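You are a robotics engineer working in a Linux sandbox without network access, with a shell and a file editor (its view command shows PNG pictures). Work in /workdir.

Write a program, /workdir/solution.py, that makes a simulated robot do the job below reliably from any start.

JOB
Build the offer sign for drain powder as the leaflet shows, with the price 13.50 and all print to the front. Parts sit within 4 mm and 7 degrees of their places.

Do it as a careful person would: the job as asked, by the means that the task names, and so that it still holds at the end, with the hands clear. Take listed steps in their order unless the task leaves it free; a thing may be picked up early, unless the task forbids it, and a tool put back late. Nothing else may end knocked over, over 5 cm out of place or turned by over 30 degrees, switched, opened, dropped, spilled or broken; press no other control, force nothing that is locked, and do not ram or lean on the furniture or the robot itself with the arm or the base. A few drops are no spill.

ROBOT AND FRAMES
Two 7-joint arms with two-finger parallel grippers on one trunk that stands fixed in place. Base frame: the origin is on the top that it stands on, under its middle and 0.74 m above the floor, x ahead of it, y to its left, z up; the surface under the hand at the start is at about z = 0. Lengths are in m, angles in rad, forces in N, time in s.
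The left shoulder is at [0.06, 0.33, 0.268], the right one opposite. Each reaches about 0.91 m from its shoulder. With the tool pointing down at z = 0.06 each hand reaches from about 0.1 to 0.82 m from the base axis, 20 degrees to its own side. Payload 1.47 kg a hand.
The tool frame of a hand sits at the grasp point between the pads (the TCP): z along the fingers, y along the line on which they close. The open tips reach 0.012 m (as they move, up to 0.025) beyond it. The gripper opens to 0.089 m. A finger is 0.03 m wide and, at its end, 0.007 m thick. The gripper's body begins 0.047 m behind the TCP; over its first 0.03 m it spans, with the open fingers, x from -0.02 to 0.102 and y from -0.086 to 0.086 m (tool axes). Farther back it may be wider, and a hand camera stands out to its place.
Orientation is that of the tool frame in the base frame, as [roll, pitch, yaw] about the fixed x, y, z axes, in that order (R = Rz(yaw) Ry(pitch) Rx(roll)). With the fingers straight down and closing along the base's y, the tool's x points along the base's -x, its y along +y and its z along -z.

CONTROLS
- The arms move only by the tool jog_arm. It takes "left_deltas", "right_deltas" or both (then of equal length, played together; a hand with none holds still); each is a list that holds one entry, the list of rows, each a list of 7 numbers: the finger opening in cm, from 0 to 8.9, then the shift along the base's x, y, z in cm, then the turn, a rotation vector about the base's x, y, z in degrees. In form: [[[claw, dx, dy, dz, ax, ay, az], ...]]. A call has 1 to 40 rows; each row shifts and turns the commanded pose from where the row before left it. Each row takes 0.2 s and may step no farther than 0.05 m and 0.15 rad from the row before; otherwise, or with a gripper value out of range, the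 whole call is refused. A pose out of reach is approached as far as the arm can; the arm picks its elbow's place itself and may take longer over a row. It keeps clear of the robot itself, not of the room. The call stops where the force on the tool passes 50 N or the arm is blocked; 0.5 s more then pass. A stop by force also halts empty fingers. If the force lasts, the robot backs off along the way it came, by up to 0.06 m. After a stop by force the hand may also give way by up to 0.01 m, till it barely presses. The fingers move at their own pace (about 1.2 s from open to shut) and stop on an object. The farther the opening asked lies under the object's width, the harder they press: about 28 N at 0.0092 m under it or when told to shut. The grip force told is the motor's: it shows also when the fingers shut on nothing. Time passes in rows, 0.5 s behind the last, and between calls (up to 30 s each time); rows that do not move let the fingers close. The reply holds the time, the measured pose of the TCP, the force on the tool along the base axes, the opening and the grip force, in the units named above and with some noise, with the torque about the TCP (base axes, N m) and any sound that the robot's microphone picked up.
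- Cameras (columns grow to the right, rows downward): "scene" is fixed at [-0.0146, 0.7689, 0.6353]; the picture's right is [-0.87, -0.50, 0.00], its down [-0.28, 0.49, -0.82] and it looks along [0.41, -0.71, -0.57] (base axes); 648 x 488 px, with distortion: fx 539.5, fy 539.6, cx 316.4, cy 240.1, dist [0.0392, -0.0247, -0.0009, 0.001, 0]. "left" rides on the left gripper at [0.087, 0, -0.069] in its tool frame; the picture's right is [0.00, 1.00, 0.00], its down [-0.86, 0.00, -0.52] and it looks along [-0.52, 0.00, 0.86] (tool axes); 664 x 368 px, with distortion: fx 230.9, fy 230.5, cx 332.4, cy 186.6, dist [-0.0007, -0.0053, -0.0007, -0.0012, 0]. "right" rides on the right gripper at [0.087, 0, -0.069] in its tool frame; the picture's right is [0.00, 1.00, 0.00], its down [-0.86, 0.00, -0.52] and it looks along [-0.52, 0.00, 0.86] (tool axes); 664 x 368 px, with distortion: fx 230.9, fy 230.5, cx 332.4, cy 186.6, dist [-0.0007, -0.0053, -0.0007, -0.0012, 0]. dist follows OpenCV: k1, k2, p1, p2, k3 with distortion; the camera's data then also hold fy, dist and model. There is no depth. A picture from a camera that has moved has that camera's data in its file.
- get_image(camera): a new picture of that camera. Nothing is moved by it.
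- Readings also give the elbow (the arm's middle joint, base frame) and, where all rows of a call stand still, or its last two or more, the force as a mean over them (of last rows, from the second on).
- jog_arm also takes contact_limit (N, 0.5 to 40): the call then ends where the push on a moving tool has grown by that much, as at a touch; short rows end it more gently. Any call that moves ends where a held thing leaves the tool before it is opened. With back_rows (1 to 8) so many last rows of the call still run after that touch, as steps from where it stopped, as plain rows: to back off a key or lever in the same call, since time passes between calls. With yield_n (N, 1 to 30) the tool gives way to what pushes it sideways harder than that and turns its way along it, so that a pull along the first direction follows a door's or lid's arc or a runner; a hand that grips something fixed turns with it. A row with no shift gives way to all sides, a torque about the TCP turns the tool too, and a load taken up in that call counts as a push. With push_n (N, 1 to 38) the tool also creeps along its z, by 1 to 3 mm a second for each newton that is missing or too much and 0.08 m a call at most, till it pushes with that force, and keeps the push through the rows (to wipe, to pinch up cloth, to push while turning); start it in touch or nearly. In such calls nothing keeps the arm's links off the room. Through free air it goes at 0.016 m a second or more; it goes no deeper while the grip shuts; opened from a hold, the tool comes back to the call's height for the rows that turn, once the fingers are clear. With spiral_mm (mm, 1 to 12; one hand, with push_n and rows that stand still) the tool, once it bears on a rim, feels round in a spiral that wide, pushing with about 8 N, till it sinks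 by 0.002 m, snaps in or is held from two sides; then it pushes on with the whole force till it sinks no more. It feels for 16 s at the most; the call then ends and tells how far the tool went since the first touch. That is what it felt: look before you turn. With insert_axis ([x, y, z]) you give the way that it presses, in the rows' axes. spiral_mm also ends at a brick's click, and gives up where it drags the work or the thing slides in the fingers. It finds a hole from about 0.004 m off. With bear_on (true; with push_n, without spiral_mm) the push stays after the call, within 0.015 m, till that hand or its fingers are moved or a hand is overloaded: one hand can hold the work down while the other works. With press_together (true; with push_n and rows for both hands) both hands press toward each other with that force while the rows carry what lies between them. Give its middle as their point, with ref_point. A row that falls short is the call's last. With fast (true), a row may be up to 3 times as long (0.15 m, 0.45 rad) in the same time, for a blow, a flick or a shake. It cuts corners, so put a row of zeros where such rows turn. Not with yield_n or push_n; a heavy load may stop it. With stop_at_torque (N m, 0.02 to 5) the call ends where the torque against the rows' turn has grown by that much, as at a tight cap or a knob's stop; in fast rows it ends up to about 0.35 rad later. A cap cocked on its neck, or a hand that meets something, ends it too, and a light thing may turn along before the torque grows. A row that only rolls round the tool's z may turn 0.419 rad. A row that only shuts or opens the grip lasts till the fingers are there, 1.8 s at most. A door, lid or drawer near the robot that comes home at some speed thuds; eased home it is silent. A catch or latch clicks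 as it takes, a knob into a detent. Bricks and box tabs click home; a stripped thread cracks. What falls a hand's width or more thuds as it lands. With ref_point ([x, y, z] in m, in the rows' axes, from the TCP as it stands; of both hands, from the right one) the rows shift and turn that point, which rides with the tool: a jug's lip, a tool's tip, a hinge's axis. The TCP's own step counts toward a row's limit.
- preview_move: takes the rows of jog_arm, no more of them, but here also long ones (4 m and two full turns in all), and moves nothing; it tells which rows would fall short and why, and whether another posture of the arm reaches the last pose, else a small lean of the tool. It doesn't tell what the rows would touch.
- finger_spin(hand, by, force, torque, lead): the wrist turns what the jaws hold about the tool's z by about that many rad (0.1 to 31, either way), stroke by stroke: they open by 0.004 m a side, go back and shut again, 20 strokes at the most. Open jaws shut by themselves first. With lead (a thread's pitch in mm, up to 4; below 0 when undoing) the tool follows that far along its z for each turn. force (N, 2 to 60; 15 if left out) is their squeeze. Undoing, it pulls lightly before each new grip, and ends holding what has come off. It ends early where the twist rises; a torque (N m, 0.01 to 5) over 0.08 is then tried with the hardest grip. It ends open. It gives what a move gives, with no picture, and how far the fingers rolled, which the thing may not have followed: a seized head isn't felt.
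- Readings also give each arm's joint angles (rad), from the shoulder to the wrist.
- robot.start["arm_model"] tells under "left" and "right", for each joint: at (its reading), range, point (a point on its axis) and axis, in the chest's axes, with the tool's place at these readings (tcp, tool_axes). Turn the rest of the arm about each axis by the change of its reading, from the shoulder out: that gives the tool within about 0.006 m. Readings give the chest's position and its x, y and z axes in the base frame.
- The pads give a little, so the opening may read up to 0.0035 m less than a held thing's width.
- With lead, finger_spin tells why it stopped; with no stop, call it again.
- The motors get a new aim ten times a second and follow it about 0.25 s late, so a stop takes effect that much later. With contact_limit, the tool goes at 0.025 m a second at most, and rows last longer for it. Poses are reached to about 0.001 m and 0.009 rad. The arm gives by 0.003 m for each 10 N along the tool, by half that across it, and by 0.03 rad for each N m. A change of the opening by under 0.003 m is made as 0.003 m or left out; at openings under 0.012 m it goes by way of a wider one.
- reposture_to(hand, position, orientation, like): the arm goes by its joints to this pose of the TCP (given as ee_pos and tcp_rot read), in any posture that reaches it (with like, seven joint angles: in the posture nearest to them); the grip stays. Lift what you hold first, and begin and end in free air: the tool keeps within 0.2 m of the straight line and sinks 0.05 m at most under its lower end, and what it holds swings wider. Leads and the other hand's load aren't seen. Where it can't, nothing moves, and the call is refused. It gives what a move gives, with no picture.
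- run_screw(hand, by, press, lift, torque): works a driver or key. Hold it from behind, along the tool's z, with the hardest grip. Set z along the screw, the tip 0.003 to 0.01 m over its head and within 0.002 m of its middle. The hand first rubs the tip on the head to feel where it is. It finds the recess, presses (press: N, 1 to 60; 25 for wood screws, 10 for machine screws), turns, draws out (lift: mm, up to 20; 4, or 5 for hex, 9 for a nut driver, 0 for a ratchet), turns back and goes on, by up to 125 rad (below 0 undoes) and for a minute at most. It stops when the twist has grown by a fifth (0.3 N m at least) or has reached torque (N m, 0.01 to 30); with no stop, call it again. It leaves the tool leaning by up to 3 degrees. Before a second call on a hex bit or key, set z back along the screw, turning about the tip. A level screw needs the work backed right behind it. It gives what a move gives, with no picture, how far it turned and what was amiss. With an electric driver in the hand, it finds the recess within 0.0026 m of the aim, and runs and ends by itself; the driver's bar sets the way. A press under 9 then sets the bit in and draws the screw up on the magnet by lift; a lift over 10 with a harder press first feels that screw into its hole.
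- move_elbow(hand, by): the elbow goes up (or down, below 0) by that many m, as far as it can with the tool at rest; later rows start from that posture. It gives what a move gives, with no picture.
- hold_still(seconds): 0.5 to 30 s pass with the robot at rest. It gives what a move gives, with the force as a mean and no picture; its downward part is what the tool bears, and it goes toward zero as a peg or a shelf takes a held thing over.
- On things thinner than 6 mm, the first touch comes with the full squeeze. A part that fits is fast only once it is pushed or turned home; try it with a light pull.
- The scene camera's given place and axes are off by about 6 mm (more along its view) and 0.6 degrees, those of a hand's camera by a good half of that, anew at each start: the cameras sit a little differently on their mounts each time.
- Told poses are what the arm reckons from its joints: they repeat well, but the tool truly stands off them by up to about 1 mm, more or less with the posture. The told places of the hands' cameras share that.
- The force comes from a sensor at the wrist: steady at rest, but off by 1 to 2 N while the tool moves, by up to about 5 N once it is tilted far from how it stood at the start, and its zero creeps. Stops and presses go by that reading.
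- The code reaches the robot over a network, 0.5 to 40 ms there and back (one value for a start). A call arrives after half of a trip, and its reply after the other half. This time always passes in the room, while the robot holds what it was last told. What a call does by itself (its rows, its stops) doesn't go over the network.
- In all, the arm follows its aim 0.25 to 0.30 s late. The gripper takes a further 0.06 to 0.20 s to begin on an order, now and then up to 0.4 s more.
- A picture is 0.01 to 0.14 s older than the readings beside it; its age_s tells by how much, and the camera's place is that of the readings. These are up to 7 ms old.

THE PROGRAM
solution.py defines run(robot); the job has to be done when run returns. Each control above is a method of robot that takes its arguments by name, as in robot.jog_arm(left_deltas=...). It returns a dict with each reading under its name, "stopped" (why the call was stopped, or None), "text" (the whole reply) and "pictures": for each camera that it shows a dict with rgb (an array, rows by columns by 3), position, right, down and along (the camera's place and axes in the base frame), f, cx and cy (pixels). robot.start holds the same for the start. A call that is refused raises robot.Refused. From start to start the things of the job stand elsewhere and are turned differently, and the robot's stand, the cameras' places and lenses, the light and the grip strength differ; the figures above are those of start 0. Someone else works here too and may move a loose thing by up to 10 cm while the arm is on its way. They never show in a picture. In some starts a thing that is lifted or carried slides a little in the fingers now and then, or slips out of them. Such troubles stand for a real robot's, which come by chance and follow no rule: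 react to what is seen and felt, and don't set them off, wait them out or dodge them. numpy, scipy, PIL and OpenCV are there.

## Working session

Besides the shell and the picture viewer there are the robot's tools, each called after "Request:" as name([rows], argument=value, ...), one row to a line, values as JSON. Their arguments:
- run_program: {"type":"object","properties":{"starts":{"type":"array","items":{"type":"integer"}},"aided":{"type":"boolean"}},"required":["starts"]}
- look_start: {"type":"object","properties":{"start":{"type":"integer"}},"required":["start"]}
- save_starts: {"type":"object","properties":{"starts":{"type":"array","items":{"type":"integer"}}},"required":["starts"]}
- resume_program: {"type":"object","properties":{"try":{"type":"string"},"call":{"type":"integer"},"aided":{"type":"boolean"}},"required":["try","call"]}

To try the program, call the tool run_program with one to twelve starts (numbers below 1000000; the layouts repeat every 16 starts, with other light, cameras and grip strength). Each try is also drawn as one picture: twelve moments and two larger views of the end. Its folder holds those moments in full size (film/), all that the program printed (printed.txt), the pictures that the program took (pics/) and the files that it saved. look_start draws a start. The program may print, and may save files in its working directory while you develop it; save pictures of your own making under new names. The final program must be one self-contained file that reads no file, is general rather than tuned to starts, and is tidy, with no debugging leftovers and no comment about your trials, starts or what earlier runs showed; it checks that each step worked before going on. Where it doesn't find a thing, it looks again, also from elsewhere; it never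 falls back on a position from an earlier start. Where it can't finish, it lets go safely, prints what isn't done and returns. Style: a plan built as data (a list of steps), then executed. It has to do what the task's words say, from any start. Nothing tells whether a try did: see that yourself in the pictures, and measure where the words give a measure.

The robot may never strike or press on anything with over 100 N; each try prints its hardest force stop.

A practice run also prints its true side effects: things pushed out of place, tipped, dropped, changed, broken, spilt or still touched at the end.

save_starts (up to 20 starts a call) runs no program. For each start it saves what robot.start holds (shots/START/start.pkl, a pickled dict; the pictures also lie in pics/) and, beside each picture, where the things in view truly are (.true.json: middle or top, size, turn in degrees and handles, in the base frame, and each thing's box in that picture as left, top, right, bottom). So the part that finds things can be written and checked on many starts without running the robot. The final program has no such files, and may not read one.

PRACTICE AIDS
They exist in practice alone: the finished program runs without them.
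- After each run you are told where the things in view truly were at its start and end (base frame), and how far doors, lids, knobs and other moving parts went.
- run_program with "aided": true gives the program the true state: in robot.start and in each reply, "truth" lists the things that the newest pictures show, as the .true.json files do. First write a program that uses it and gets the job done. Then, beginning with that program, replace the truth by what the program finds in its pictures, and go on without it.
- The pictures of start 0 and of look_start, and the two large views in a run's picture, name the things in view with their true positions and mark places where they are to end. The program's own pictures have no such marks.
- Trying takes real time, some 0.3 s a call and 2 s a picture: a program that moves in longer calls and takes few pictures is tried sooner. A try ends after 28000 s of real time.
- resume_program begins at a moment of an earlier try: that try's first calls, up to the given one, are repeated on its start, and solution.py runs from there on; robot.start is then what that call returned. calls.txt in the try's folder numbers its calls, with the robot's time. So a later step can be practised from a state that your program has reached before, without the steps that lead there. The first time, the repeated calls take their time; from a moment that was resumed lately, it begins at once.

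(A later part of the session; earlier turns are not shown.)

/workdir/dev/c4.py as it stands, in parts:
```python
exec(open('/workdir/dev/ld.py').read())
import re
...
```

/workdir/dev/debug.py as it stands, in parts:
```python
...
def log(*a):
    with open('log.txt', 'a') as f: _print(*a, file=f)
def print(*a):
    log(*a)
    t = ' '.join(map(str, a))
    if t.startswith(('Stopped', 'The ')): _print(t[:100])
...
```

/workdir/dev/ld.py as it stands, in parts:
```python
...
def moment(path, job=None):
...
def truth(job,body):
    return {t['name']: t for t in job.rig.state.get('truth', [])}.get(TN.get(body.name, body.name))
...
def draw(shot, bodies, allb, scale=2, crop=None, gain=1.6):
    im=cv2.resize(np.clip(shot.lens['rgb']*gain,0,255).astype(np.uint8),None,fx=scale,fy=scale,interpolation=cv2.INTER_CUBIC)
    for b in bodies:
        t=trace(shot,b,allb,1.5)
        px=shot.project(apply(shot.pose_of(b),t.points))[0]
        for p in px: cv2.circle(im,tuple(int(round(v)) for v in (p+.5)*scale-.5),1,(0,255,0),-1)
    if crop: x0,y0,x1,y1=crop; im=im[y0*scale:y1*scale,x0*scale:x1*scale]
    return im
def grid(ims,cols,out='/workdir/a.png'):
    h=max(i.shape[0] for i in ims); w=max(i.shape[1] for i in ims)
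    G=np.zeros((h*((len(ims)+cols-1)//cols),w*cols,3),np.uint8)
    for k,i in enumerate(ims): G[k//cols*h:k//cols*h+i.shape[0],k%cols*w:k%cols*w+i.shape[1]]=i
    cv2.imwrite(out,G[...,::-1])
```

```bash
cd /workdir; awk '/Done: fit the post/,0' runs/051_start117/log.txt | cut -c1-210 | sed -n '50,68p'; tail -4 runs/051_start117/log.txt | cut -c1-200;  awk '/Done: fit the post/,/Done: fit the head/' runs/051_start114/log.txt | cut -c1-170 | sed -n '22,50p'; grep -n "def print_match" -B2 -A32 dev/p3*.py
```

```text
   [406] can_move CANNOT left [ 220.6 -320.8  248.8]
   [406] SPLIT 1 [ 1.1  0.8  0.4  1.  -0.3  1.4 -2.5] [ 1.1  0.8  0.4  0.9 -0.3  1.4 -2.5]
   [407] can_move CANNOT left [ 219.1 -320.5  217.5]
   [407] SPLIT 0 [ 1.1  0.8  0.4  1.  -0.3  1.4 -2.5] [ 1.1  0.8  0.4  1.  -0.3  1.4 -2.5]
   [408] can_move CANNOT left [ 219.3 -320.9  202.3]
   [408] NOWAY left [ 219.3 -320.9  202.3] [-0. -0. -1.] the left arm finds no way: it found no way there; nothing moved [ 219.7 -320.   186.2]
   [408] NOWAY left [ 219.1 -320.5  217.5] [-0. -0. -1.] the left arm finds no way: it found no way there; nothing moved [ 219.7 -320.   186.2]
   [408] NOWAY left [ 220.6 -320.8  248.8] [-0. -0. -1.] the left arm finds no way: it found no way there; nothing moved [ 219.7 -320.   186.2]
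   [410] can_move CANNOT left [ 219.7 -320.   248.8]
   [410] SPLIT 1 [ 1.1  0.8  0.4  1.  -0.3  1.4 -2.5] [ 1.1  0.8  0.4  0.9 -0.3  1.4 -2.5]
   [411] can_move CANNOT left [ 219.1 -320.1  217.7]
   [411] SPLIT 0 [ 1.1  0.8  0.4  1.  -0.3  1.4 -2.5] [ 1.1  0.8  0.4  1.  -0.3  1.4 -2.5]
   [412] can_move CANNOT left [ 219.2 -320.4  202.3]
   [412] NOWAY left [ 219.2 -320.4  202.3] [-0. -0. -1.] the left arm finds no way: it found no way there; nothing moved [ 220.1 -320.   186.6]
   [412] NOWAY left [ 219.1 -320.1  217.7] [-0. -0. -1.] the left arm finds no way: it found no way there; nothing moved [ 220.1 -320.   186.6]
   [412] NOWAY left [ 219.7 -320.   248.8] [-0. -0. -1.] the left arm finds no way: it found no way there; nothing moved [ 220.1 -320.   186.6]
   [414] can_move CANNOT left [ 220.1 -320.   248.8]
   [414] SPLIT 1 [ 1.1  0.8  0.4  1.  -0.3  1.4 -2.5] [ 1.1  0.8  0.4  0.9 -0.3  1.4 -2.5]
   [415] can_move CANNOT left [ 219.1 -320.1  217.7]
   [696] NOWAY left [ 219.2 -320.4  202.4] [-0. -0. -1.] the left arm finds no way: it found no way there; nothing moved [ 220.1 -320.   186.7]
   [696] NOWAY left [ 219.1 -320.1  217.8] [-0. -0. -1.] the left arm finds no way: it found no way there; nothing moved [ 220.1 -320.   186.7]
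   [696] NOWAY left [ 220.1 -320.   248.8] [-0. -0. -1.] the left arm finds no way: it found no way there; nothing moved [ 220.1 -320.   186.7]
The left hand is not clear: the left arm finds no way: it found no way there; nothing moved.
   [225] follow_loose REC True 3 shots 1.00
   [225] read_print REC False 0.00 head at [ 101.2 -186.7   20.2] up [-0.  0.  1.] err [1.2 0.3 0.2] tilt 0/0
   [242] turn_over REC left w34 pitch 0 left 0
   [243] shut 0.034 z 0.0303
   [243] close_on True w 0.034
   [245] free_slots REC [] of 0
   [249] jog_arm STOP stopped in row 35 (left hand): the force on the tool changed by as much as  [ 0.1  0.  -0.8] [220.2 119.8  33. ] w 0.034 t 447.3
   [251] DOWN REC [219.9 119.8  22.9] [219. 120.  20.] t0 > [219. 120.  20.] t0
   [251] put_back PUTBACK [220. 120.]
   [273] follow_loose REC True 4 shots 0.94
   [273] read_print REC True 1.64 head at [218.4 120.3  19.6] up [0. 0. 1.] err [-0.6  0.3 -0.4] tilt 0/0
   [273] seek SEEK found head in None
   [273] choose_hold head right shift 0 pitch 0 x -1
   [288] follow True head by [ 2.1 -0.6 -0.2] 0.86 head err [ 1.6 -0.3 -0.2] yaw 0.1 tilt 0 |
   [291] follow True head by [ 1.4  0.2 -0.2] 0.97 head err [ 3.  -0.1 -0.4] yaw 0.2 tilt 0 |
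   [294] shut 0.034 z 0.0283
   [294] close_on True w 0.034
   [295] held head err [ 3.   0.4 -0.4] yaw 0.1 tilt 0 w 0.034
   [297] held head err [ 2.7 -0.1 -0.4] yaw 0.1 tilt 0 w 0.034
   [297] follow_held True 1.00 head err [ 1.7 -0.1  0.5] yaw 0.2 tilt 0
   [297] has_slid False head
   [303] held head err [-0.2 -1.4  3.8] yaw -0.3 tilt 1 w 0.034
   [303] follow_held True 0.99 head err [ 0.8 -1.4 -0.1] yaw -0.2 tilt 1
   [303] follow True base by [ 2.  -1.3 -0.3] 0.79 base err [ 1.  -0.6  0.1] yaw 0.2 tilt 0 | post err [ 1.  -0.8  0. ] yaw 0.2 tilt 0 |
   [308] jog_arm STOP stopped in row 26 (right hand): the force on the tool changed by as much as [-0.2 -0.4  0.1] [ 282.3 -102.3  145.6] w 0.034 t 531.0
   [309] jog_arm STOP stopped in row 6 (right hand): the force on the tool changed by as much as  [ 0.2 -0.2  0.1] [ 282.  -102.6  145.6] w 0.034 t 532.6
   [309] insert True [ 0.3  0.2 -0.1] t 532.6
   [312] follow True base by [-0.1  0.8  0.3] 0.90 base err [1.  0.2 0.4] yaw 0.2 tilt 0 | post err [1.  0.1 0.3] yaw 0.2 tilt 0 |
   [312] shows True head 0.89 head err [0.9 0.  0.3] yaw 0.2 tilt 0
dev/p3b_fallen.py-115-
dev/p3b_fallen.py-116-
dev/p3b_fallen.py:117:def print_match(shot, part, bodies):
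dev/p3b_fallen.py-118-    """How clearly a picture shows a part's print where its pose has it; above LEGIBLE if there is no doubt."""
dev/p3b_fallen.py-119-    if part.name in CARD_PRINT:
dev/p3b_fallen.py-120-        return card_score(shot, part, bodies)
dev/p3b_fallen.py-121-    if part.name.startswith("figure"):
dev/p3b_fallen.py-122-        scores = figure_scores(shot, part, bodies, 0.6)
dev/p3b_fallen.py-123-        return 0 if scores is None else scores[FIGURES.index(part.name[-1])]
dev/p3b_fallen.py-124-    return 3 * dot_contrast(shot, part, bodies) if part.name == "head" else 0
```

```bash
cd /workdir; cat dev/p3b_fallen.py | sed -n 1,100p; ls runs/051_start117/s*.pkl | tr '\n' ' ' | sed 's#runs/051_start117/##g'
```

```text
# ---------------------------------------------------------------- fallen parts

WAYS = np.radians(np.arange(0, 180, 22.5))
RESTS = Rotation.from_rotvec([(0, 0, 0), (np.pi / 2, 0, 0), (0, np.pi / 2, 0)])


def strange_steps(shot, colour, bodies, fixtures):
    """Maps, one for each of the WAYS, of the sharp steps beside a colour that no known thing accounts for;
    and a map of where known things leave room for any."""
    rows, columns = shot.image.shape[:2]
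    down, right = np.mgrid[0:rows:2, 0:columns:2].reshape(2, -1)
    rays = np.c_[right - shot.lens["cx"], down - shot.lens["cy"], np.full(len(down), shot.lens["f"])]
    eye, rays = shot.camera[:3, 3], rays @ shot.camera[:3, :3].T
    ground = eye + rays * eye[2] / np.maximum(-rays[:, 2:], 1)
    plain = {"dark", "red"} - {colour}
    blocks = [box.block(body.pose) for body in bodies for box in body.boxes if box.colour not in plain]
    free = (distances(ground, [TABLE]) < 0.001) & (down < rows - 24)
    free[free] = ~hidden(eye, ground[free], [*blocks, *fixtures, *shot.robot])
    free = cv2.resize(np.uint8(free).reshape((rows + 1) // 2, -1), (columns, rows), interpolation=cv2.INTER_NEAREST)
    for body in bodies:
        pixels = np.int32(shot.project(apply(body.pose, trace(shot, body, bodies, 1.5).points))[0].round())
        free[pixels[:, 1], pixels[:, 0]] = 0
    free = cv2.erode(free, np.ones((5, 5)), borderValue=0)
    down, right = np.mgrid[-6:7, -6:7]
    slopes = []
    for way in WAYS:
        across, along = right * np.cos(way) + down * np.sin(way), down * np.cos(way) - right * np.sin(way)
        kernel = across * (np.exp(-across ** 2 / 1.2) - 0.05 * np.exp(-across ** 2 / 9)) * np.exp(-along ** 2 / 12)
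        slopes.append(np.abs(cv2.filter2D(shot.image, -1, kernel / np.abs(kernel).sum()).mean(axis=2)))
    slopes = np.array(slopes)
    grain = max(np.median(slopes[:, free > 0]), 0.0015) if free.any() else 1
    sharpest = cv2.dilate(slopes.max(axis=0), np.ones((7, 7)))
    beside = cv2.dilate(np.float32(likeness(shot.image, colour)), np.ones((5, 5)))
    steps = ramp(slopes, 3.5 * grain, 8 * grain) * ramp(slopes / (sharpest + 1e-9), 0.45, 0.7)
    return np.float32(steps * free * beside), free


def outline_sums(shot, maps, part, turns, middles):
    """For many poses of a part, the sum along its outline of maps, one for each of the WAYS."""
    start, end, *faces = part.edges[:12].transpose(1, 0, 2)
    start, end = start - part.middle, end - part.middle
    view = np.einsum("nij,ni->nj", turns, shot.camera[:3, 3] - middles)[:, None] - (start + end) / 2
    poses, edges = np.nonzero(((view * faces[0]).sum(axis=2) > 0) != ((view * faces[1]).sum(axis=2) > 0))
    first, last = (shot.project(np.einsum("nij,nj->ni", turns[poses], corners[edges]) + middles[poses])[0]
                   for corners in (start, end))
    along = last - first
    ways = np.int32(np.round(np.arctan2(-along[:, 0], along[:, 1]) / WAYS[1])) % len(WAYS)
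    pixels = np.int32(first[:, None] + np.linspace(0.06, 0.94, 8)[:, None] * along[:, None] + 0.5)
    pixels = np.clip(pixels, 0, np.array(maps.shape[:0:-1]) - 1)
    means = maps[ways[:, None], pixels[..., 1], pixels[..., 0]].mean(axis=1)
    return np.bincount(poses, means * np.linalg.norm(along, axis=1), len(turns))


def resting_guesses(shots, steps, part, bodies, chance, count=60000):
    """Random turns and middles of a part at rest on the table or a thing, mostly where two pictures show steps."""
    ground, spots, crowding = np.insert(FIELD.reshape(-1, 2), 2, 0, axis=1), [], []
    for pose, half in [TABLE, *(body.blocks()[0] for body in bodies if body.thick)]:
        level = ground + (0, 0, pose[2, 3] + half[2])
        over, crowds = distances(level, [(pose, half)]) < 0.01, []
        for shot, maps in zip(shots, steps):
            pixels, seen = shot.sight(level + (0, 0, 0.012))
            marks = np.float32(lookup(maps.max(axis=0), pixels) * seen).reshape(FIELD.shape[:2])
            crowds.append(cv2.GaussianBlur(marks, (0, 0), part.size.max() / 4 / CELL).ravel()[over])
        spots.append(level[over])
        crowding.append(np.sort(crowds, axis=0)[-2])
    odds = np.float64(np.concatenate(crowding)) ** 2 + 1e-12
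    leans = Rotation.from_rotvec(chance.normal(0, 0.4, (count, 3)) * chance.random((count, 1)) ** 2)
    yaws = Rotation.from_rotvec(chance.uniform(0, np.pi, (count, 1)) * (0, 0, 1))
    turns = (leans * yaws * RESTS[chance.choice(3, count, p=(0.2, 0.6, 0.2))]).as_matrix()
    middles = chance.choice(np.vstack(spots), count, p=odds / odds.sum())
    middles[:, 2] += np.abs(turns[:, 2]) @ part.size / 2
    return turns, middles


def fallen_poses(shots, part, bodies, fixtures):
    """Poses, however turned, in which a part's outline follows the most of the steps that nothing accounts for."""
    chance = np.random.default_rng(0)
    steps, rooms = zip(*[strange_steps(shot, part.boxes[0].colour, bodies, fixtures) for shot in shots])
    turns, middles = resting_guesses(shots, steps, part, bodies, chance)
    for blur, kept in [(4, 600), (3, 400), (2, 300), (1.5, 200), (1, 100), (0.7, 12)]:
        brush, scores = np.ones((2 * int(blur / 1.4) + 1,) * 2), 0
        for shot, maps, room in zip(shots, steps, rooms):
            wide = np.array([cv2.GaussianBlur(cv2.dilate(each, brush), (0, 0), 0.7 * blur) for each in maps])
            wide[:, [0, -1]] = wide[..., [0, -1]] = 0
            scores = scores + outline_sums(shot, wide - 0.12 * room, part, turns, middles)
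        order = np.argsort(-scores)
        kinds = np.c_[middles / 0.012, 2.5 * np.abs(turns).reshape(-1, 9)][order].round()
        order = np.repeat(order[np.sort(np.unique(kinds, axis=0, return_index=True)[1])[:kept]], 12000 // kept)
        leaders = np.diff(order, prepend=-1) != 0
        stir = chance.normal(0, 0.0012 * blur, (len(order), 6)) * ~leaders[:, None]
        turns = Rotation.from_rotvec(2.5 * stir[:, 3:] / part.size.max()).as_matrix() @ turns[order]
        middles = middles[order] + stir[:, :3]
        middles[:, 2] = np.maximum(middles[:, 2], np.abs(turns[:, 2]) @ part.size / 2)
    return [frame(middle, turn) @ frame(-part.middle)
            for middle, turn in zip(middles[leaders], Rotation.from_matrix(turns[leaders]).as_rotvec())]


def dot_contrast(shot, head, bodies):
s010.pkl s013.pkl s017.pkl s023.pkl s029.pkl s042.pkl s045.pkl s049.pkl s055.pkl s061.pkl s066.pkl s081.pkl s084.pkl s088.pkl s090.pkl s096.pkl s099.pkl s107.pkl s115.pkl s122.pkl s129.pkl s135.pkl s138.pkl s142.pkl s144.pkl s150.pkl s153.pkl s160.pkl s175.pkl s178.pkl s182.pkl s184.pkl s201.pkl s205.pkl s209.pkl s212.pkl s215.pkl s227.pkl s230.pkl s243.pkl s246.pkl s249.pkl s252.pkl s256.pkl s261.pkl s267.pkl s284.pkl s289.pkl s294.pkl s312.pkl s317.pkl s322.pkl s340.pkl s345.pkl s350.pkl s355.pkl s358.pkl s361.pkl s364.pkl s368.pkl s373.pkl s379.pkl 
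```

```bash
cd /workdir; sed -n 100,116p dev/p3b_fallen.py; grep -n "def bridge_contrast" -A16 dev/p3_vision.py; grep -n "def outline_match" -A22 dev/p3_vision.py; cat > /tmp/t2.py <<'E'
exec(open('/workdir/dev/ld.py').read())
ims=[]
for n in (212,215,227,230,243,246,249,252,256,261,267,368,373,379):
    job,shot=moment(f'/workdir/runs/051_start117/s{n}.pkl')
    h=job.kit['head']
    im=draw(shot,[h] if h.located else [],job.scene.bodies,1,gain=1.3)[::-1,::-1].copy()
    cv2.putText(im,str(n),(4,16),0,.6,(255,255,0),2); ims.append(cv2.resize(im,None,fx=.8,fy=.8))
grid(ims,3)
E
python3 /tmp/t2.py
```

```text
def dot_contrast(shot, head, bodies):
    """How much more print a picture shows high up on the head's front than low down; 0 if it doesn't show that."""
    width, depth, height = head.size
    up, across = np.mgrid[0.1:0.9:31j, -1:1:5j]
    spots = np.stack([np.hstack([0.005 * across, 0.42 * width * across]), np.full((31, 10), -depth / 2 - 1e-4),
                      np.hstack([up, up]) * height], axis=2)
    pose = shot.pose_of(head)
    pixels, seen = shot.sight(apply(pose, spots.reshape(-1, 3)), bodies)
    view = apply(inverse(pose), shot.camera[:3, 3]) - head.middle
    seen = seen.reshape(31, 10)
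    if -view[1] < 0.45 * np.linalg.norm(view) or min(seen[:7, :5].mean(), seen[-7:, :5].mean()) < 0.8:
        return 0
    light = np.log(lookup(shot.image[..., 1], pixels) + 0.05).reshape(31, 10)
    ink = np.abs(light - np.median(light[:, 5:][seen[:, 5:]])) * seen
    return ink[-7:, :5].mean() - ink[:7, :5].mean()


339:def bridge_contrast(shots, head, bodies):
340-    """How much lighter the middle of the head's front row is than that of its slotted back row."""
341-    spots = np.array([(x, y, head.boxes[0].top) for y in (TILE_ROW, CARD_ROW) for x in (-0.003, 0, 0.003)])
342-    contrast = 0.0
343-    for shot in shots:
344-        pixels, seen = shot.sight(apply(shot.pose_of(head), spots), bodies)
345-        if seen.all():
346-            front, back = lookup(shot.image, pixels)[:, 0].reshape(2, 3).mean(axis=1)
347-            contrast += np.log((front + 0.02) / (back + 0.02))
348-    return contrast
349-
350-
351-GLYPHS = """
352-    ..####.. ...##... .#####.. .#####.. .######. ######## ..####..
353-    .##..##. ..###... .#...##. .#...##. .##..... ......## .##..##.
354-    .##..##. ...##... .....##. .....##. .##..... .....##. .##..##.
355-    ##....## ...##... .....##. .....##. .#####.. .....##. .##..##.
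185:def outline_match(shots, body, bodies):
186-    """The share of a body's outline that the pictures bear out, and its length in view, in pixels."""
187-    traces = [trace(shot, body, bodies, 2) for shot in shots]
188-    in_view = sum(each.lengths.sum() for each in traces)
189-    return sum(each.matched().sum() for each in traces) / max(in_view, 1), in_view
190-
191-
192-def least_match(shot, traced, bodies):
193-    """The share of the outlines that a picture bears out: of the edges along or across, whichever is less."""
194-    traces = [trace(shot, body, bodies, 2) for body in traced]
195-    matched, lengths, axes = map(np.concatenate, zip(*[(each.matched(), each.lengths, each.axes) for each in traces]))
196-    return min(matched[axes == axis].sum() / (lengths[axes == axis].sum() + 3)
197-               for axis in (0, 1 if traced[0].thick else 2))
198-
199-
200-def surface_colours(shot, body, bodies):
201-    """Colours at spots on a body's faces, the area of each in pixels, and its box's colour."""
202-    spots, areas, names = [], [], []
203-    grid = np.mgrid[-0.75:0.76:0.25, -0.75:0.76:0.25].reshape(2, -1).T
204-    for box in body.boxes:
205-        pose, half = box.block(shot.pose_of(body))
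206-        view = apply(inverse(pose), shot.camera[:3, 3])
207-        for axis in range(3):
```

View /workdir/a.png

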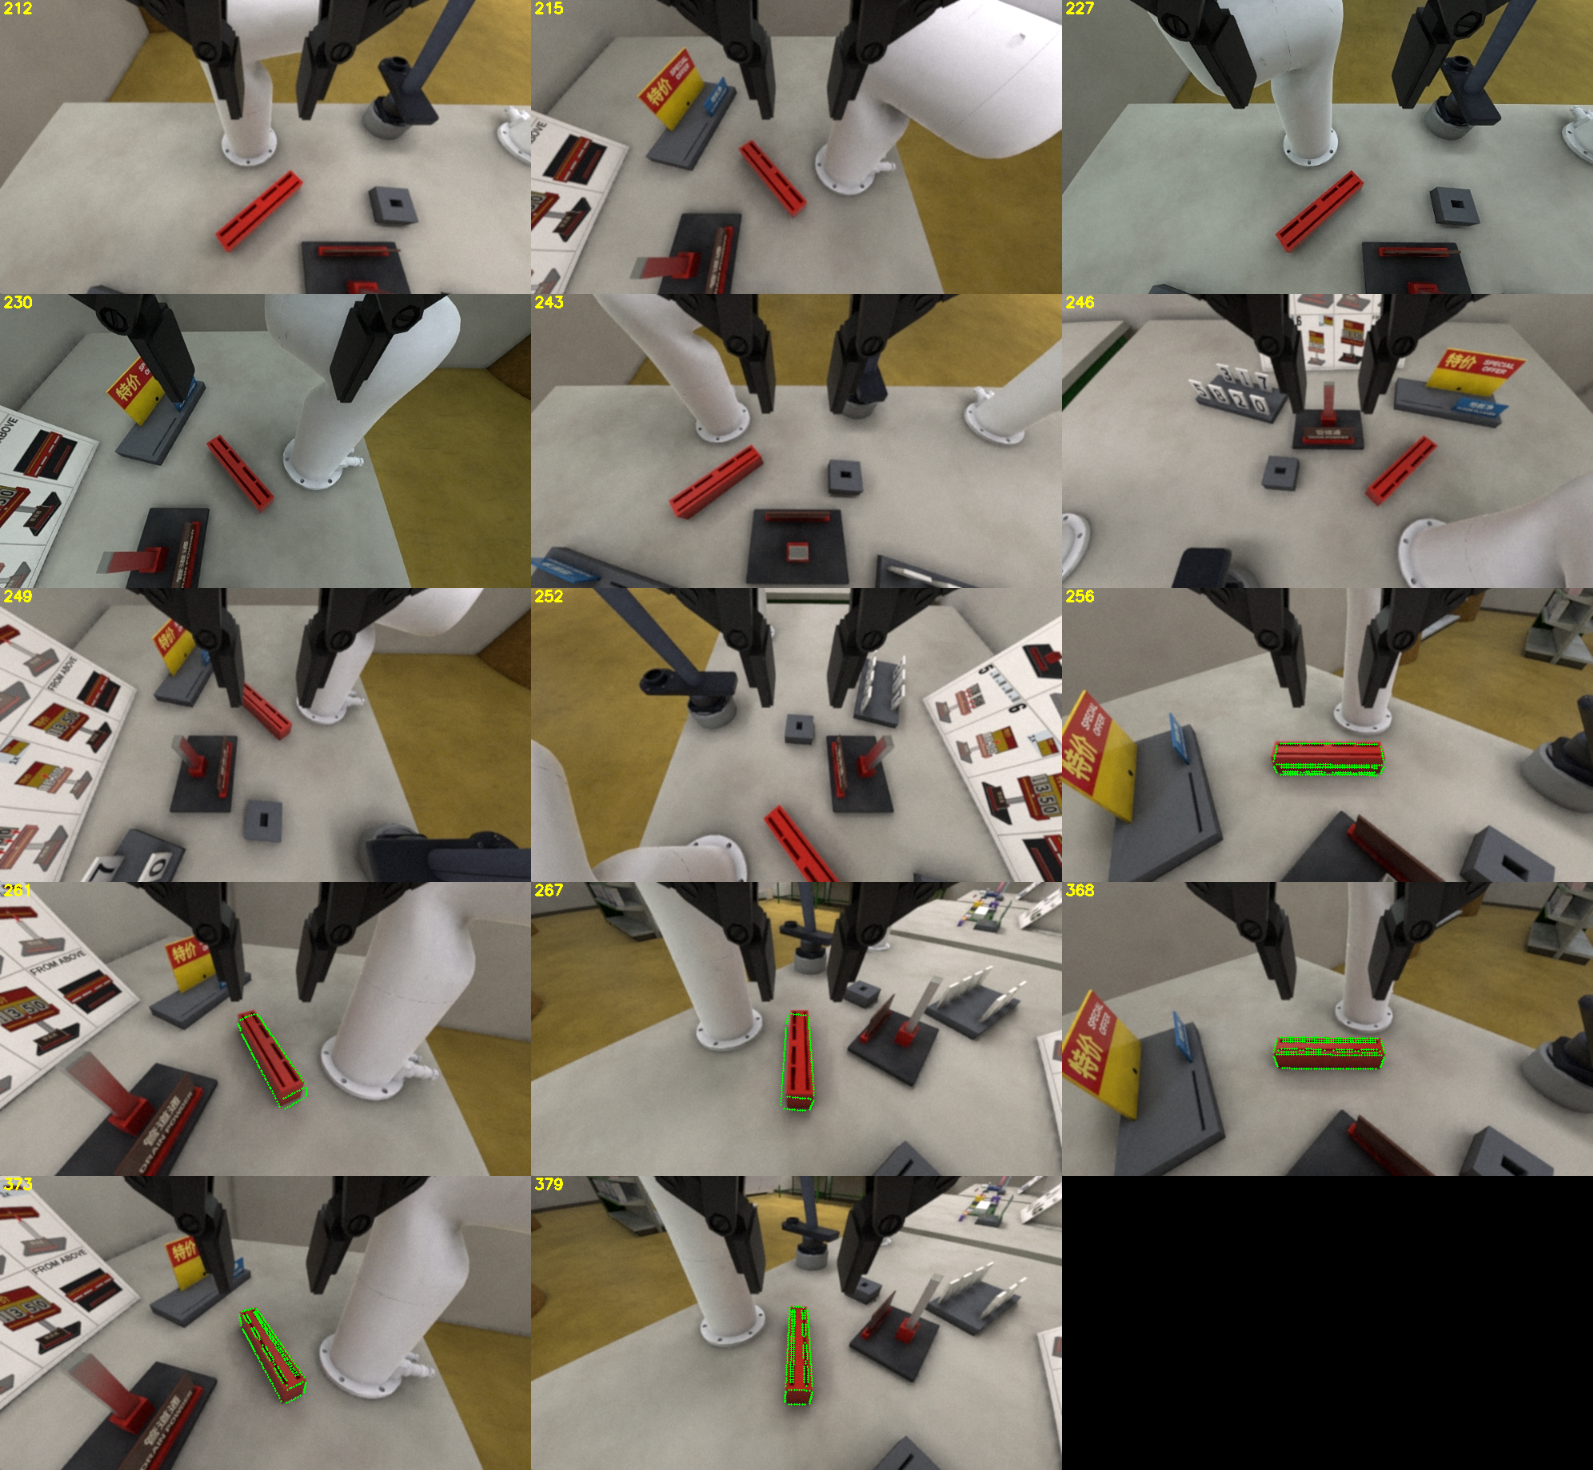

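```bash
cd /workdir; awk '/Done: fit the figure 3/,/Done: fit the figure 5/' runs/051_start121/log.txt | grep -v "follow True\|choose_hold" | sed 's/stopped in row//; s/(.*hand): the force[^[]*//' | cut -c1-130 | tail -32;  awk '/Done: fit the drain/,/Done: fit the post/' runs/051_start122/log.txt | grep -v "follow True\|choose_hold" | sed 's/stopped in row//; s/(.*hand): the force[^[]*//' | cut -c1-130; grep -h "insert " runs/051*/log.txt | awk '{gsub(/\[|\]/," "); printf "%s ", $6}'; cat dev/f5.sh; head -40 dev/f5.py
```

```text
   [304] held figure 5 err [ 0.5  0.6 17.5] yaw 0.2 tilt 0 w 0.0049
   [304] has_slid True figure 5
   [305] jog_arm STOP  14 [0.3 0.  0.9] [304.4 411.8  68.9] w 0.0049 t 487.4
While fitting the figure 5: the figure 5 slid in the fingers as it was lifted.
   [319] shut 0.0049 z 0.0513
   [319] close_on True w 0.0049
   [320] held figure 5 err [ 0.5 -0.5 -0.6] yaw 0.4 tilt 0 w 0.0049
   [322] held figure 5 err [ 0.6 -0.4 17. ] yaw 0.4 tilt 0 w 0.0049
   [322] has_slid True figure 5
   [323] jog_arm STOP  7 [0.  0.3 0.3] [303.5 411.5  80. ] w 0.0049 t 513.5
While fitting the figure 5: the figure 5 slid in the fingers as it was lifted.
   [337] shut 0.0049 z 0.0535
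   [337] close_on True w 0.0049
   [338] held figure 5 err [ 0.3  0.7 -0.8] yaw -0.2 tilt 0 w 0.0049
   [340] held figure 5 err [ 0.4  0.9 -0.4] yaw -0.2 tilt 0 w 0.0049
   [340] has_slid False figure 5
   [347] held figure 5 err [-0.7  0.7  3.6] yaw 0.3 tilt 4 w 0.0049
   [350] held figure 5 err [0.1 0.8 3.7] yaw -0.2 tilt 4 w 0.0049
   [353] jog_arm STOP  6 [-0.3 -0.6  0.4] [327.6 -19.8 208.2] w 0.0049 t 556.9
   [354] jog_arm STOP  7 [ 0.  -1.   0.6] [327.4 -20.1 208.1] w 0.0049 t 558.9
   [358] held figure 5 err [-0.3  0.9  3.7] yaw -0.3 tilt 4 w 0.0049
   [361] jog_arm STOP  6 [ 0.2 -0.6  0.6] [330.8 -20.6 207.8] w 0.0049 t 565.7
   [362] jog_arm STOP  7 [ 0.  -0.8  0.6] [331.1 -21.1 207.8] w 0.0049 t 567.6
   [366] held figure 5 err [-0.   0.4 -0.4] yaw -0.2 tilt 3 w 0.0049
   [369] jog_arm STOP  10 [-0.3 -0.9  0.4] [325.8 -20.  208. ] w 0.0049 t 574.8
   [370] jog_arm STOP  8 [ 0.1 -0.7  1.3] [326.1 -19.8 208. ] w 0.0049 t 576.8
   [374] held figure 5 err [ 0.3  0.8 -0.6] yaw -0.5 tilt 4 w 0.0049
   [377] jog_arm STOP  17 [-0.3 -0.4  0.2] [324.7 -19.5 200.5] w 0.0049 t 586.0
   [378] jog_arm STOP  7 [-0.1 -0.4  0.4] [324.3 -19.7 200. ] w 0.0051 t 588.0
   [378] insert True [-0.5 -0.1  4.6] t 588.0
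   [381] shows True figure 5 1.00 figure 5 err [-0.2  0.3  0.5] yaw 0.3 tilt 0
Done: fit the figure 5.
Done: fit the drain powder card.
   [130] shut 0.012 z 0.1003
   [130] close_on True w 0.012
   [131] held post err [ 0.8 -0.  -0.5] yaw -0.1 tilt 0 w 0.012
   [133] held post err [ 0.7  0.4 -0.3] yaw -0.1 tilt 0 w 0.012
   [133] has_slid True post
   [134] jog_arm STOP  27 [ 0.1 -0.2  0.4] [238.3 150.  100.2] w 0.012 t 245.7
While fitting the post: the post slid in the fingers as it was lifted.
   [148] shut 0.012 z 0.1003
   [148] close_on True w 0.012
   [149] held post err [ 0.2  0.8 -0.4] yaw 0.2 tilt 0 w 0.012
   [151] held post err [ 0.6  0.6 -0.4] yaw 0.2 tilt 0 w 0.012
   [151] has_slid False post
   [157] held post err [ 1.  -0.  -0.6] yaw -0.1 tilt 0 w 0.012
   [160] held post err [ 1.   0.1 -0.3] yaw 0.4 tilt 0 w 0.012
   [163] jog_arm STOP  12 [ 0.  -0.2 -0.3] [333.1   0.4 133.9] w 0.012 t 281.9
   [164] jog_arm STOP  4 [-0.6 -0.1 -0.9] [333.4   0.6 133.4] w 0.012 t 283.3
   [168] held post err [ 0.9 -0.4 -0.4] yaw 0.4 tilt 0 w 0.012
   [171] jog_arm STOP  11 [ 2.  -0.3  0.1] [330.6   0.2 133.4] w 0.012 t 292.2
   [173] jog_arm STOP  14 [ 3.2 -0.3  0.4] [330.8   0.2 108.1] w 0.012 t 299.1
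   [174] jog_arm STOP  5 [3.4 0.  0.3] [330.9   0.3 108.1] w 0.012 t 300.7
   [174] insert True [-0.2 -1.1 -0.8] t 300.7
   [177] shows True post 0.69 post err [1.6 0.3 0.3] yaw 0.4 tilt 0
Done: fit the post.
-0.3 0.1 0. -3.3 -1.3 -0.9 -3.5 -1.7 2.8 -0.2 -0.1 -3.7 -1.5 2.6 -3.5 1.4 -0.3 -0.9 -0.1 -2.6 1.7 -0.6 -3.2 -0.9 -0.4 -0.5 -0.5 -3. -1.3 -0. -2.8 -1.5 -0.2 -0.3 -0.4 12.7 -1. -1.5 -0.7 -1.6 -3.7 -0.9 0.1 -0.6 -0.7 -3.7 -0.7 -0.5 -2.2 -0.7 0.1 -1.1 -0.5 -3.9 -1.3 -1.7 -2.1 -1.2 -0.8 1.1 -0. -2.9 -1.6 4.6 -2.1 -0.8 -0.3 -0.8 -0.6 1.8 -1.2 -2.1 -3.2 1.2 -0.6 -0.8 0.7 -4. -1.7 -0.6 -3.5 -1.1 -0.7 -0.1 -1. -2.4 -0.6 -0.5 -2.5 -0.7 cd /workdir; export OMP_NUM_THREADS=1; (python3 dev/f5.py 0 "$@" > /tmp/o1 2>&1 & python3 dev/f5.py 1 "$@" > /tmp/o2 2>&1; wait); cat /tmp/o1 /tmp/o2 > /tmp/o; grep -v ^ok /tmp/o | grep -v " v[01] " | cut -c1-100; echo ok: $(grep -c ^ok /tmp/o) $(grep ^ok /tmp/o | grep -o 'm[01]\.[0-9]*/[0-9]*' | sort | head -12 | tr '\n' ' ') wrong-unseen: $(grep ^WRONG /tmp/o | grep -c " v[01] ")
# finder diagnosis on all searches: rank of the true place among candidates, acceptance values
exec(open('/workdir/dev/f4.py').read())
__name__='x'
exec(open('/workdir/dev/f0.py').read().split("\n",1)[1])
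import time
def cases(half):
    if half==0:
        for tag,job,part,shots,t,n,ok in searches():
            if t: yield tag,job,part,shots,t,[]
    else:
        for d,job,part,spot,shots,t,earlier in drops():
            if t and 'card' not in part.name: yield '2_'+d,job,part,shots,t,earlier
_fp=fallen_poses
for tag,job,part,shots,t,earlier in cases(int(sys.argv[1])):
    if len(sys.argv)>2 and not any(tag.startswith(x) for x in sys.argv[2:]): continue
    c=np.array(t['centre']); part.put(None); t0=time.time()
    views=sum(s.sight(c[None]+(0,0,.004),job.scene.bodies)[1][0] for s in shots)
    extra=[]
    for e in earlier:
        if np.linalg.norm(np.subtract(e['centre'],t['centre']))>(max(e['size'])+max(t['size']))/2*.75 or max(e['size'])<.07 and np.linalg.norm(np.subtract(e['centre'],t['centre']))>.04:
            r=max(e['size'])*.52; lo,hi=e['foot_top_z']; extra.append((frame(e['centre']),np.array([r,r,(hi-lo)/2])))
    seen=[]
    def fallen_poses(shots,part,bodies,fixtures):
        ps=_fp(shots,part,bodies,[*fixtures,*extra]); seen.append(min(np.linalg.norm(apply(p,part.middle)-c) for p in ps)*1000); return ps
    job.scene.search_fallen(shots,part)
    e=np.linalg.norm(apply(part.pose,part.middle)-c)*1000 if part.located else -1
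    m=outline_match(shots,part,job.scene.bodies) if part.located else (0,0)
    print(f"{'ok' if 0<=e<8 else 'MISS' if e<0 else 'WRONG'} {tag} {part.name[0]}{part.name[-1]} v{views} e{e:.0f} m{m[0]:.2f}/{m[1]:.0f} cand {[round(x) for x in seen]} {time.time()-t0:.0f}s",flush=True)
```

```bash
cd /workdir; grep -l "insert True.*12.7" runs/051*/log.txt; grep -h -B9 -A3 "insert True.*12.7" runs/051*/log.txt | sed 's/stopped in row//; s/(.*hand): the force[^[]*//' | cut -c1-170; cat dev/f4.py | head -30; sed -n 1,30p dev/f0.py; sed -n 95,184p dev/p3_vision.py
```

```text
runs/051_start118/log.txt
   [131] held post err [0.4 0.5 7.8] yaw -0.3 tilt 1 w 0.012
   [131] has_slid False post
   [137] held post err [-0.5 -1.3  7.9] yaw 0.2 tilt 1 w 0.012
   [137] follow True base by [0.5 1.3 0.7] 0.91 base err [0.1 0.6 0.5] yaw -0.2 tilt 0 |
   [140] held post err [ 0.2 -1.2  8.7] yaw -0.3 tilt 1 w 0.012
   [140] follow True base by [-0.1  0.1 -0.6] 0.97 base err [-0.   0.7 -0. ] yaw -0.1 tilt 0 |
   [143] jog_arm STOP  21 [ 0.1 -0.4 -0.9] [281.8  49.9 122.7] w 0.012 t 255.2
   [144] jog_arm STOP  6 [ 0.  -0.6 -0.4] [281.9  50.  121.6] w 0.012 t 256.9
   [145] jog_arm STOP  4 [-0.1 -0.9  0. ] [282.   50.  121.6] w 0.012 t 258.3
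   [145] insert True [ 0.7  0.2 12.7] t 258.3
   [148] follow True base by [-0.   0.1 -0.2] 0.95 base err [-0.1  0.8 -0.2] yaw -0.1 tilt 0 |
   [148] shows True post 0.88 post err [-0.1  0.8 -0.2] yaw -0.1 tilt 0
Done: fit the post.
# all search_fallen calls of injected runs, with the truth if in view
exec(open('/workdir/dev/w1.py').read())
import re
def searches(pat='runs/03[345]_start*'):
    for d in sorted(glob.glob(pat)):
        name=None
        L=open(d+'/log.txt').read().split('\n')
        for l in L:
            if m:=re.match(r'While fitting the (.*?): INJ',l): name=m[1]
            if m:=re.match(r'\s+\[(\d+)\] search_fallen REC (.*)',l):
                fs=[f for f in sorted(glob.glob(d+'/s*.pkl'),key=lambda f:int(os.path.basename(f)[1:-4])) if int(os.path.basename(f)[1:-4])<=int(m[1])][-4:]
                job=None; shots=[]; t=None; n=0
                for f in fs:
                    job,s=moment(f,job); shots.append(s)
                    if tt:=truth(job,job.kit[name]): t=tt; n+=1
                yield f'{d[7]}_{d.split("start")[1]}:{m[1]}',job,job.kit[name],shots,t,n,'NOT' not in m[2]
if sys.argv[0].endswith('f4.py'):
    ims=[]
    for tag,job,part,shots,t,n,ok in searches():
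        print(tag,part.name,ok,n,t and (np.round(np.array(t['centre'])*1000),t['tilt']),[round(np.linalg.norm(s.camera[:2,3]-t['centre'][:2]),2) for s in shots] if t and not ok else '')
        if t and not ok and len(ims)<32:
            c=np.array(t['centre'])
            for s in shots:
                p=s.project(c)[0]; r=45
                im=cv2.getRectSubPix(np.clip(s.lens['rgb']*1.2,0,255).astype(np.uint8),(2*r,2*r),tuple(map(float,np.clip(p,0,(663,367)))))
                im=cv2.resize(im[::-1,::-1],(150,150),interpolation=cv2.INTER_CUBIC); cv2.putText(im,tag,(2,12),0,.45,(0,255,0),1); ims.append(im)
    grid(ims,8)
exec(open('/workdir/dev/ld.py').read())
def drops(pat='runs/032_start*', only=None):
    for d in sorted(glob.glob(pat)):
        job=None; earlier=[]
        for l in open(d+'/log.txt'):
            if l.startswith('DROPPED'):
                _,name,x,y,*ns=l.split(); name=name.replace('_',' ')
                if only and not any(o in name for o in only): earlier.append(name); continue
                shots=[]; T={}
                for n in ns:
                    job,s=moment(f'{d}/s{int(n):03d}.pkl',job); shots.append(s); T.update({t['name']:t for t in job.rig.state['truth']})
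                yield d.split('start')[1],job,job.kit[name],np.array([float(x),float(y)]),shots,T.get(TN.get(name,name)),[T[TN.get(e,e)] for e in earlier if TN.get(e,e) in T]
                earlier.append(name)
if __name__=='__main__':
    ims=[]; out=[]
    for d,job,part,spot,shots,t,_ in drops():
        if t is None: out.append(f'{d} {part.name} unseen'); continue
        c=np.array(t['centre']); out.append(f"{d} {part.name[:8]} {np.linalg.norm(c[:2]-spot)*1000:.0f}mm z{c[2]*1000:.0f} t{t['tilt']}")
        best=max(shots,key=lambda s:(s.sight(c[None]+(0,0,.004),job.scene.bodies)[1][0],-np.linalg.norm(s.camera[:3,3]-c)))
        p=best.project(c)[0]; r=70 if max(part.size)>.15 else 45
        im=cv2.getRectSubPix(np.clip(best.lens['rgb']*1.3,0,255).astype(np.uint8),(2*r,2*r),tuple(map(float,p)))
        im=cv2.resize(im,(160,160),interpolation=cv2.INTER_CUBIC); cv2.putText(im,d,(2,12),0,.45,(0,255,0),1); ims.append(im)
    print('; '.join(out)); print(t); grid(ims,8)

    def matched(self):
        """For each point, the length of edge that the picture bears out, in pixels."""
        return self.lengths * (np.abs(self.errors()) < 1) * ramp(self.strengths, 0, 0.3)


def trace(shot, body, bodies, reach):
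    """Searches across a body's edges, so many pixels far, for steps in the picture."""
    pose = shot.pose_of(body)
    start, end, *faces = body.edges.transpose(1, 0, 2)
    view = apply(inverse(pose), shot.camera[:3, 3]) - (start + end) / 2
    distance = np.linalg.norm(view, axis=1)
    least, most = np.sort([(view * face).sum(axis=1) / distance for face in faces], axis=0)
    clear = ((most > 0.03) & (least < 0.03)) | ((least > 0.25) & (reach < 2))
    length = np.linalg.norm(end - start, axis=1)
    pixel = distance / shot.lens["f"]
    counts = np.where(clear & (length > 4 * pixel), np.maximum((length / pixel - 4) // 3, 1), 0).astype(int)
    edge = np.repeat(np.arange(len(counts)), counts)
    rank = np.arange(len(edge)) - np.repeat(np.cumsum(counts) - counts, counts) - (counts[edge] - 1) / 2
    stride = (3 * pixel / length)[edge, None] * (end - start)[edge]
    points = (start + end)[edge] / 2 + rank[:, None] * stride

    pixels, seen = shot.sight(apply(pose, points), bodies)
    points, pixels = points[seen], pixels[seen]
    along = shot.project(apply(pose, points + stride[seen]))[0] - pixels
    lengths = np.linalg.norm(along, axis=1) + 1e-9
    along /= lengths[:, None]
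    normals = along[:, ::-1] * (1, -1)
    offsets = np.arange(-reach - 0.75, reach + 0.8, 0.25)
    probes = (pixels[:, None, None] + offsets[:, None, None] * normals[:, None, None]
              + np.array([-1, 0, 1])[:, None] * along[:, None, None])
    profiles = lookup(shot.image, probes).mean(axis=2)
    steps, offsets = np.linalg.norm(profiles[:, 4:] - profiles[:, :-4], axis=2), offsets[3:-3]
    before, here, after = steps[:, :-2], steps[:, 1:-1], steps[:, 2:]
    peaks = np.where((here > before) & (here >= after), here * np.exp(-(offsets / reach) ** 2), 0)
    best = np.arange(len(points)), peaks.argmax(axis=1)
    bend = np.minimum(before[best] - 2 * here[best] + after[best], -1e-6)
    shifts = offsets[best[1]] + np.clip(0.125 * (before[best] - after[best]) / bend, -0.25, 0.25)
    strengths = np.where(peaks[best] > 0, ramp(here[best], 0.025, 0.13), 0)
    return Trace(shot, body, points, normals, pixels + shifts[:, None] * normals, lengths, strengths,
                 np.abs(stride[seen]).argmax(axis=1))


class Unknown:
    """A pose that a fit may change: owner.name, by about these amounts along and about its own axes."""

    def __init__(self, owner, name, millimetres, degrees, anchor=None):
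        self.owner, self.name = owner, name
        self.spread = np.r_[np.ones(3) * millimetres / 1000, np.ones(3) * np.radians(degrees)] + 1e-6
        self.anchor = self.value if anchor is None else anchor

    @property
    def value(self):
        return getattr(self.owner, self.name)

    def axes(self, shot, body):
        """Its frame in the room and the way it shifts the body in the shot; None if it doesn't."""
        if isinstance(self.owner, Body):
            return (shot.pose_of(self.owner), 1) if body.rides_on(self.owner) else None
        return (shot.camera, -1) if self.owner in (shot, shot.arm) else None


def fit(shots, traced, unknowns, bodies, reaches):
    """Changes the unknowns till the traced bodies' edges lie on the steps in the pictures."""
    stiffness = np.concatenate([unknown.spread for unknown in unknowns]) ** -2.0
    for reach in reaches:
        traces = [trace(shot, body, bodies, reach) for shot in shots for body in traced]
        for _ in range(3):
            strays = np.concatenate([twist(inverse(each.anchor) @ each.value) for each in unknowns])
            matrix, pull = np.diag(stiffness), -stiffness * strays
            for each in traces:
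                shot, errors = each.shot, each.errors()
                weights = (each.strengths ** 2 * np.minimum(each.lengths / 3, 1) / 0.6
                           / (1 + (errors / max(0.35, reach / 4)) ** 2))
                points = apply(shot.pose_of(each.body), each.points)
                local = apply(inverse(shot.camera), points)
                inward = -(each.normals * local[:, :2]).sum(axis=1) / local[:, 2]
                gradient = (np.c_[each.normals, inward] * shot.lens["f"] / local[:, 2:]) @ shot.camera[:3, :3].T
                slopes = np.zeros((len(points), len(stiffness)))
                for k, unknown in enumerate(unknowns):
                    if found := unknown.axes(shot, each.body):
                        pose, sign = found
                        moments = np.cross(points - pose[:3, 3], gradient)
                        slopes[:, 6 * k:6 * k + 6] = sign * np.c_[gradient @ pose[:3, :3], moments @ pose[:3, :3]]
                matrix += slopes.T @ (weights[:, None] * slopes)
                pull -= slopes.T @ (weights * errors)
            for unknown, step in zip(unknowns, np.linalg.solve(matrix, pull).reshape(-1, 6)):
                setattr(unknown.owner, unknown.name, unknown.value @ frame(step[:3], step[3:]))
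```

```bash
cd /workdir; sed -n 160,206p dev/p1_model.py; cat > dev/h0.py <<'E'
# all searches / circles for a fallen head, with the truth
exec(open('/workdir/dev/ld.py').read())
import re
def head_cases(kind):
    for d in sorted(glob.glob('/workdir/runs/0[345]*_start*')):
        if not os.path.exists(d+'/log.txt'): continue
        L=open(d+'/log.txt').read().split('\n')
        fs=sorted(glob.glob(d+'/s*.pkl'),key=lambda f:int(os.path.basename(f)[1:-4]))
        for i,l in enumerate(L):
            m=re.match(r'\s+\[(\d+)\] %s REC (.*)'%kind,l)
            if not m: continue
            count=4 if kind=='search_fallen' else int(m[2].split()[1]) if 'shots' in m[2] else 0
            if not count: continue
            use=[f for f in fs if int(os.path.basename(f)[1:-4])<=int(m[1])][-count:]
            try:
                job=None; shots=[]; t=None
                for f in use:
                    job,s=moment(f,job); shots.append(s); t=truth(job,job.kit['head']) or t
            except Exception as e: continue
            h=job.kit['head']
            done=[x for x in L[:i] if x.startswith('Done')]
            if not done or 'the post' not in done[-1] or t is None: continue
            if (kind=='search_fallen')==h.located: continue
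            yield f"{d.split('/')[-1][1:3]}_{d.split('start')[1]}:{m[1]}",job,h,shots,t
if sys.argv[0].endswith('h0.py'):
    for kind in ('search_fallen','follow_loose'):
        print(kind,[(tag,len(s),t['tilt']) for tag,j,h,s,t in head_cases(kind)])
E
python3 dev/h0.py
```

```text
        axes = np.eye(3)
        for box in [*self.boxes, *self.slots]:
            pose, half = box.block(np.eye(4))
            for along, (a, b) in enumerate([(1, 2), (0, 2), (0, 1)]):
                for side_a, side_b in itertools.product((-1, 1), repeat=2):
                    normals = [side_a * axes[a], side_b * axes[b]]
                    middle = pose[:3, 3] + (normals[0] + normals[1]) * half
                    if box in self.slots:
                        if along == 2 or side_b < 0:
                            continue
                        normals = [axes[2], axes[2]]
                    reach = axes[along] * half
                    rows.append([middle - reach, middle + reach, *normals])
        return np.array(rows)

    @property
    def located(self):
        return self.place is not None and (not isinstance(self.parent, Body) or self.parent.located)

    @property
    def pose(self):
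        return self.place if self.parent is None else self.parent.pose @ self.place

    @property
    def root(self):
        return self.parent.root if isinstance(self.parent, Body) else self

    @property
    def size(self):
        return np.array([self.boxes[0].width, self.boxes[0].depth, self.boxes[0].top])

    @property
    def thick(self):
        return self.size[1] > 0.02

    @property
    def middle(self):
        return self.size * (0, 0, 0.5)

    def about_middle(self, turn):
        """A turn round the middle, in the body's own frame."""
        return frame(self.middle, turn) @ frame(-self.middle)

    def put(self, pose, parent=None):
        self.parent = parent
        self.place = pose if parent is None else inverse(parent.pose) @ pose
Traceback (most recent call last):
  File "/workdir/dev/h0.py", line 27, in <module>
    print(kind,[(tag,len(s),t['tilt']) for tag,j,h,s,t in head_cases(kind)])
                                                          ~~~~~~~~~~^^^^^^
  File "/workdir/dev/h0.py", line 20, in head_cases
    h=job.kit['head']
      ^^^^^^^
AttributeError: 'NoneType' object has no attribute 'kit'
```

```bash
cd /workdir; sed -i 's/            h=job.kit\[.head.\]$/            if job is None: continue\n            h=job.kit["head"]/' dev/h0.py; python3 dev/h0.py
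```

```text
search_fallen [('33_8:193', 4, 90), ('34_8:193', 4, 180), ('34_9:321', 4, 90), ('46_84:192', 4, 90), ('46_92:198', 4, 0), ('47_96:319', 4, 90), ('47_96:464', 4, 90), ('47_96:534', 4, 90), ('47_98:560', 4, 90), ('47_98:707', 4, 90), ('51_114:210', 4, 0), ('51_117:230', 4, 0), ('51_117:252', 4, 0), ('51_117:364', 4, 0)]
follow_loose [('33_8:222', 4, 90), ('33_8:280', 4, 90), ('33_8:302', 4, 90), ('33_8:324', 4, 90), ('33_8:346', 4, 90), ('33_8:369', 4, 90), ('33_8:391', 4, 90), ('33_8:413', 4, 90), ('33_8:436', 4, 90), ('33_8:459', 4, 90), ('34_8:221', 4, 180), ('34_8:281', 4, 90), ('34_8:323', 4, 0), ('34_9:341', 4, 90), ('46_84:234', 4, 90), ('46_84:291', 4, 90), ('46_84:329', 4, 0), ('46_92:218', 4, 0), ('47_96:339', 4, 90), ('47_96:397', 4, 90), ('47_96:451', 4, 90), ('47_96:484', 4, 90), ('47_96:522', 4, 90), ('47_96:554', 4, 90), ('47_96:591', 4, 90), ('47_96:631', 4, 0), ('47_98:580', 4, 90), ('47_98:626', 4, 90), ('47_98:695', 4, 90), ('47_98:738', 4, 90), ('47_98:785', 4, 90), ('47_98:843', 4, 0), ('51_114:225', 3, 0), ('51_114:273', 4, 0), ('51_117:267', 3, 0), ('51_117:294', 3, 0), ('51_117:322', 3, 0), ('51_117:350', 3, 0), ('51_117:379', 3, 0)]
```

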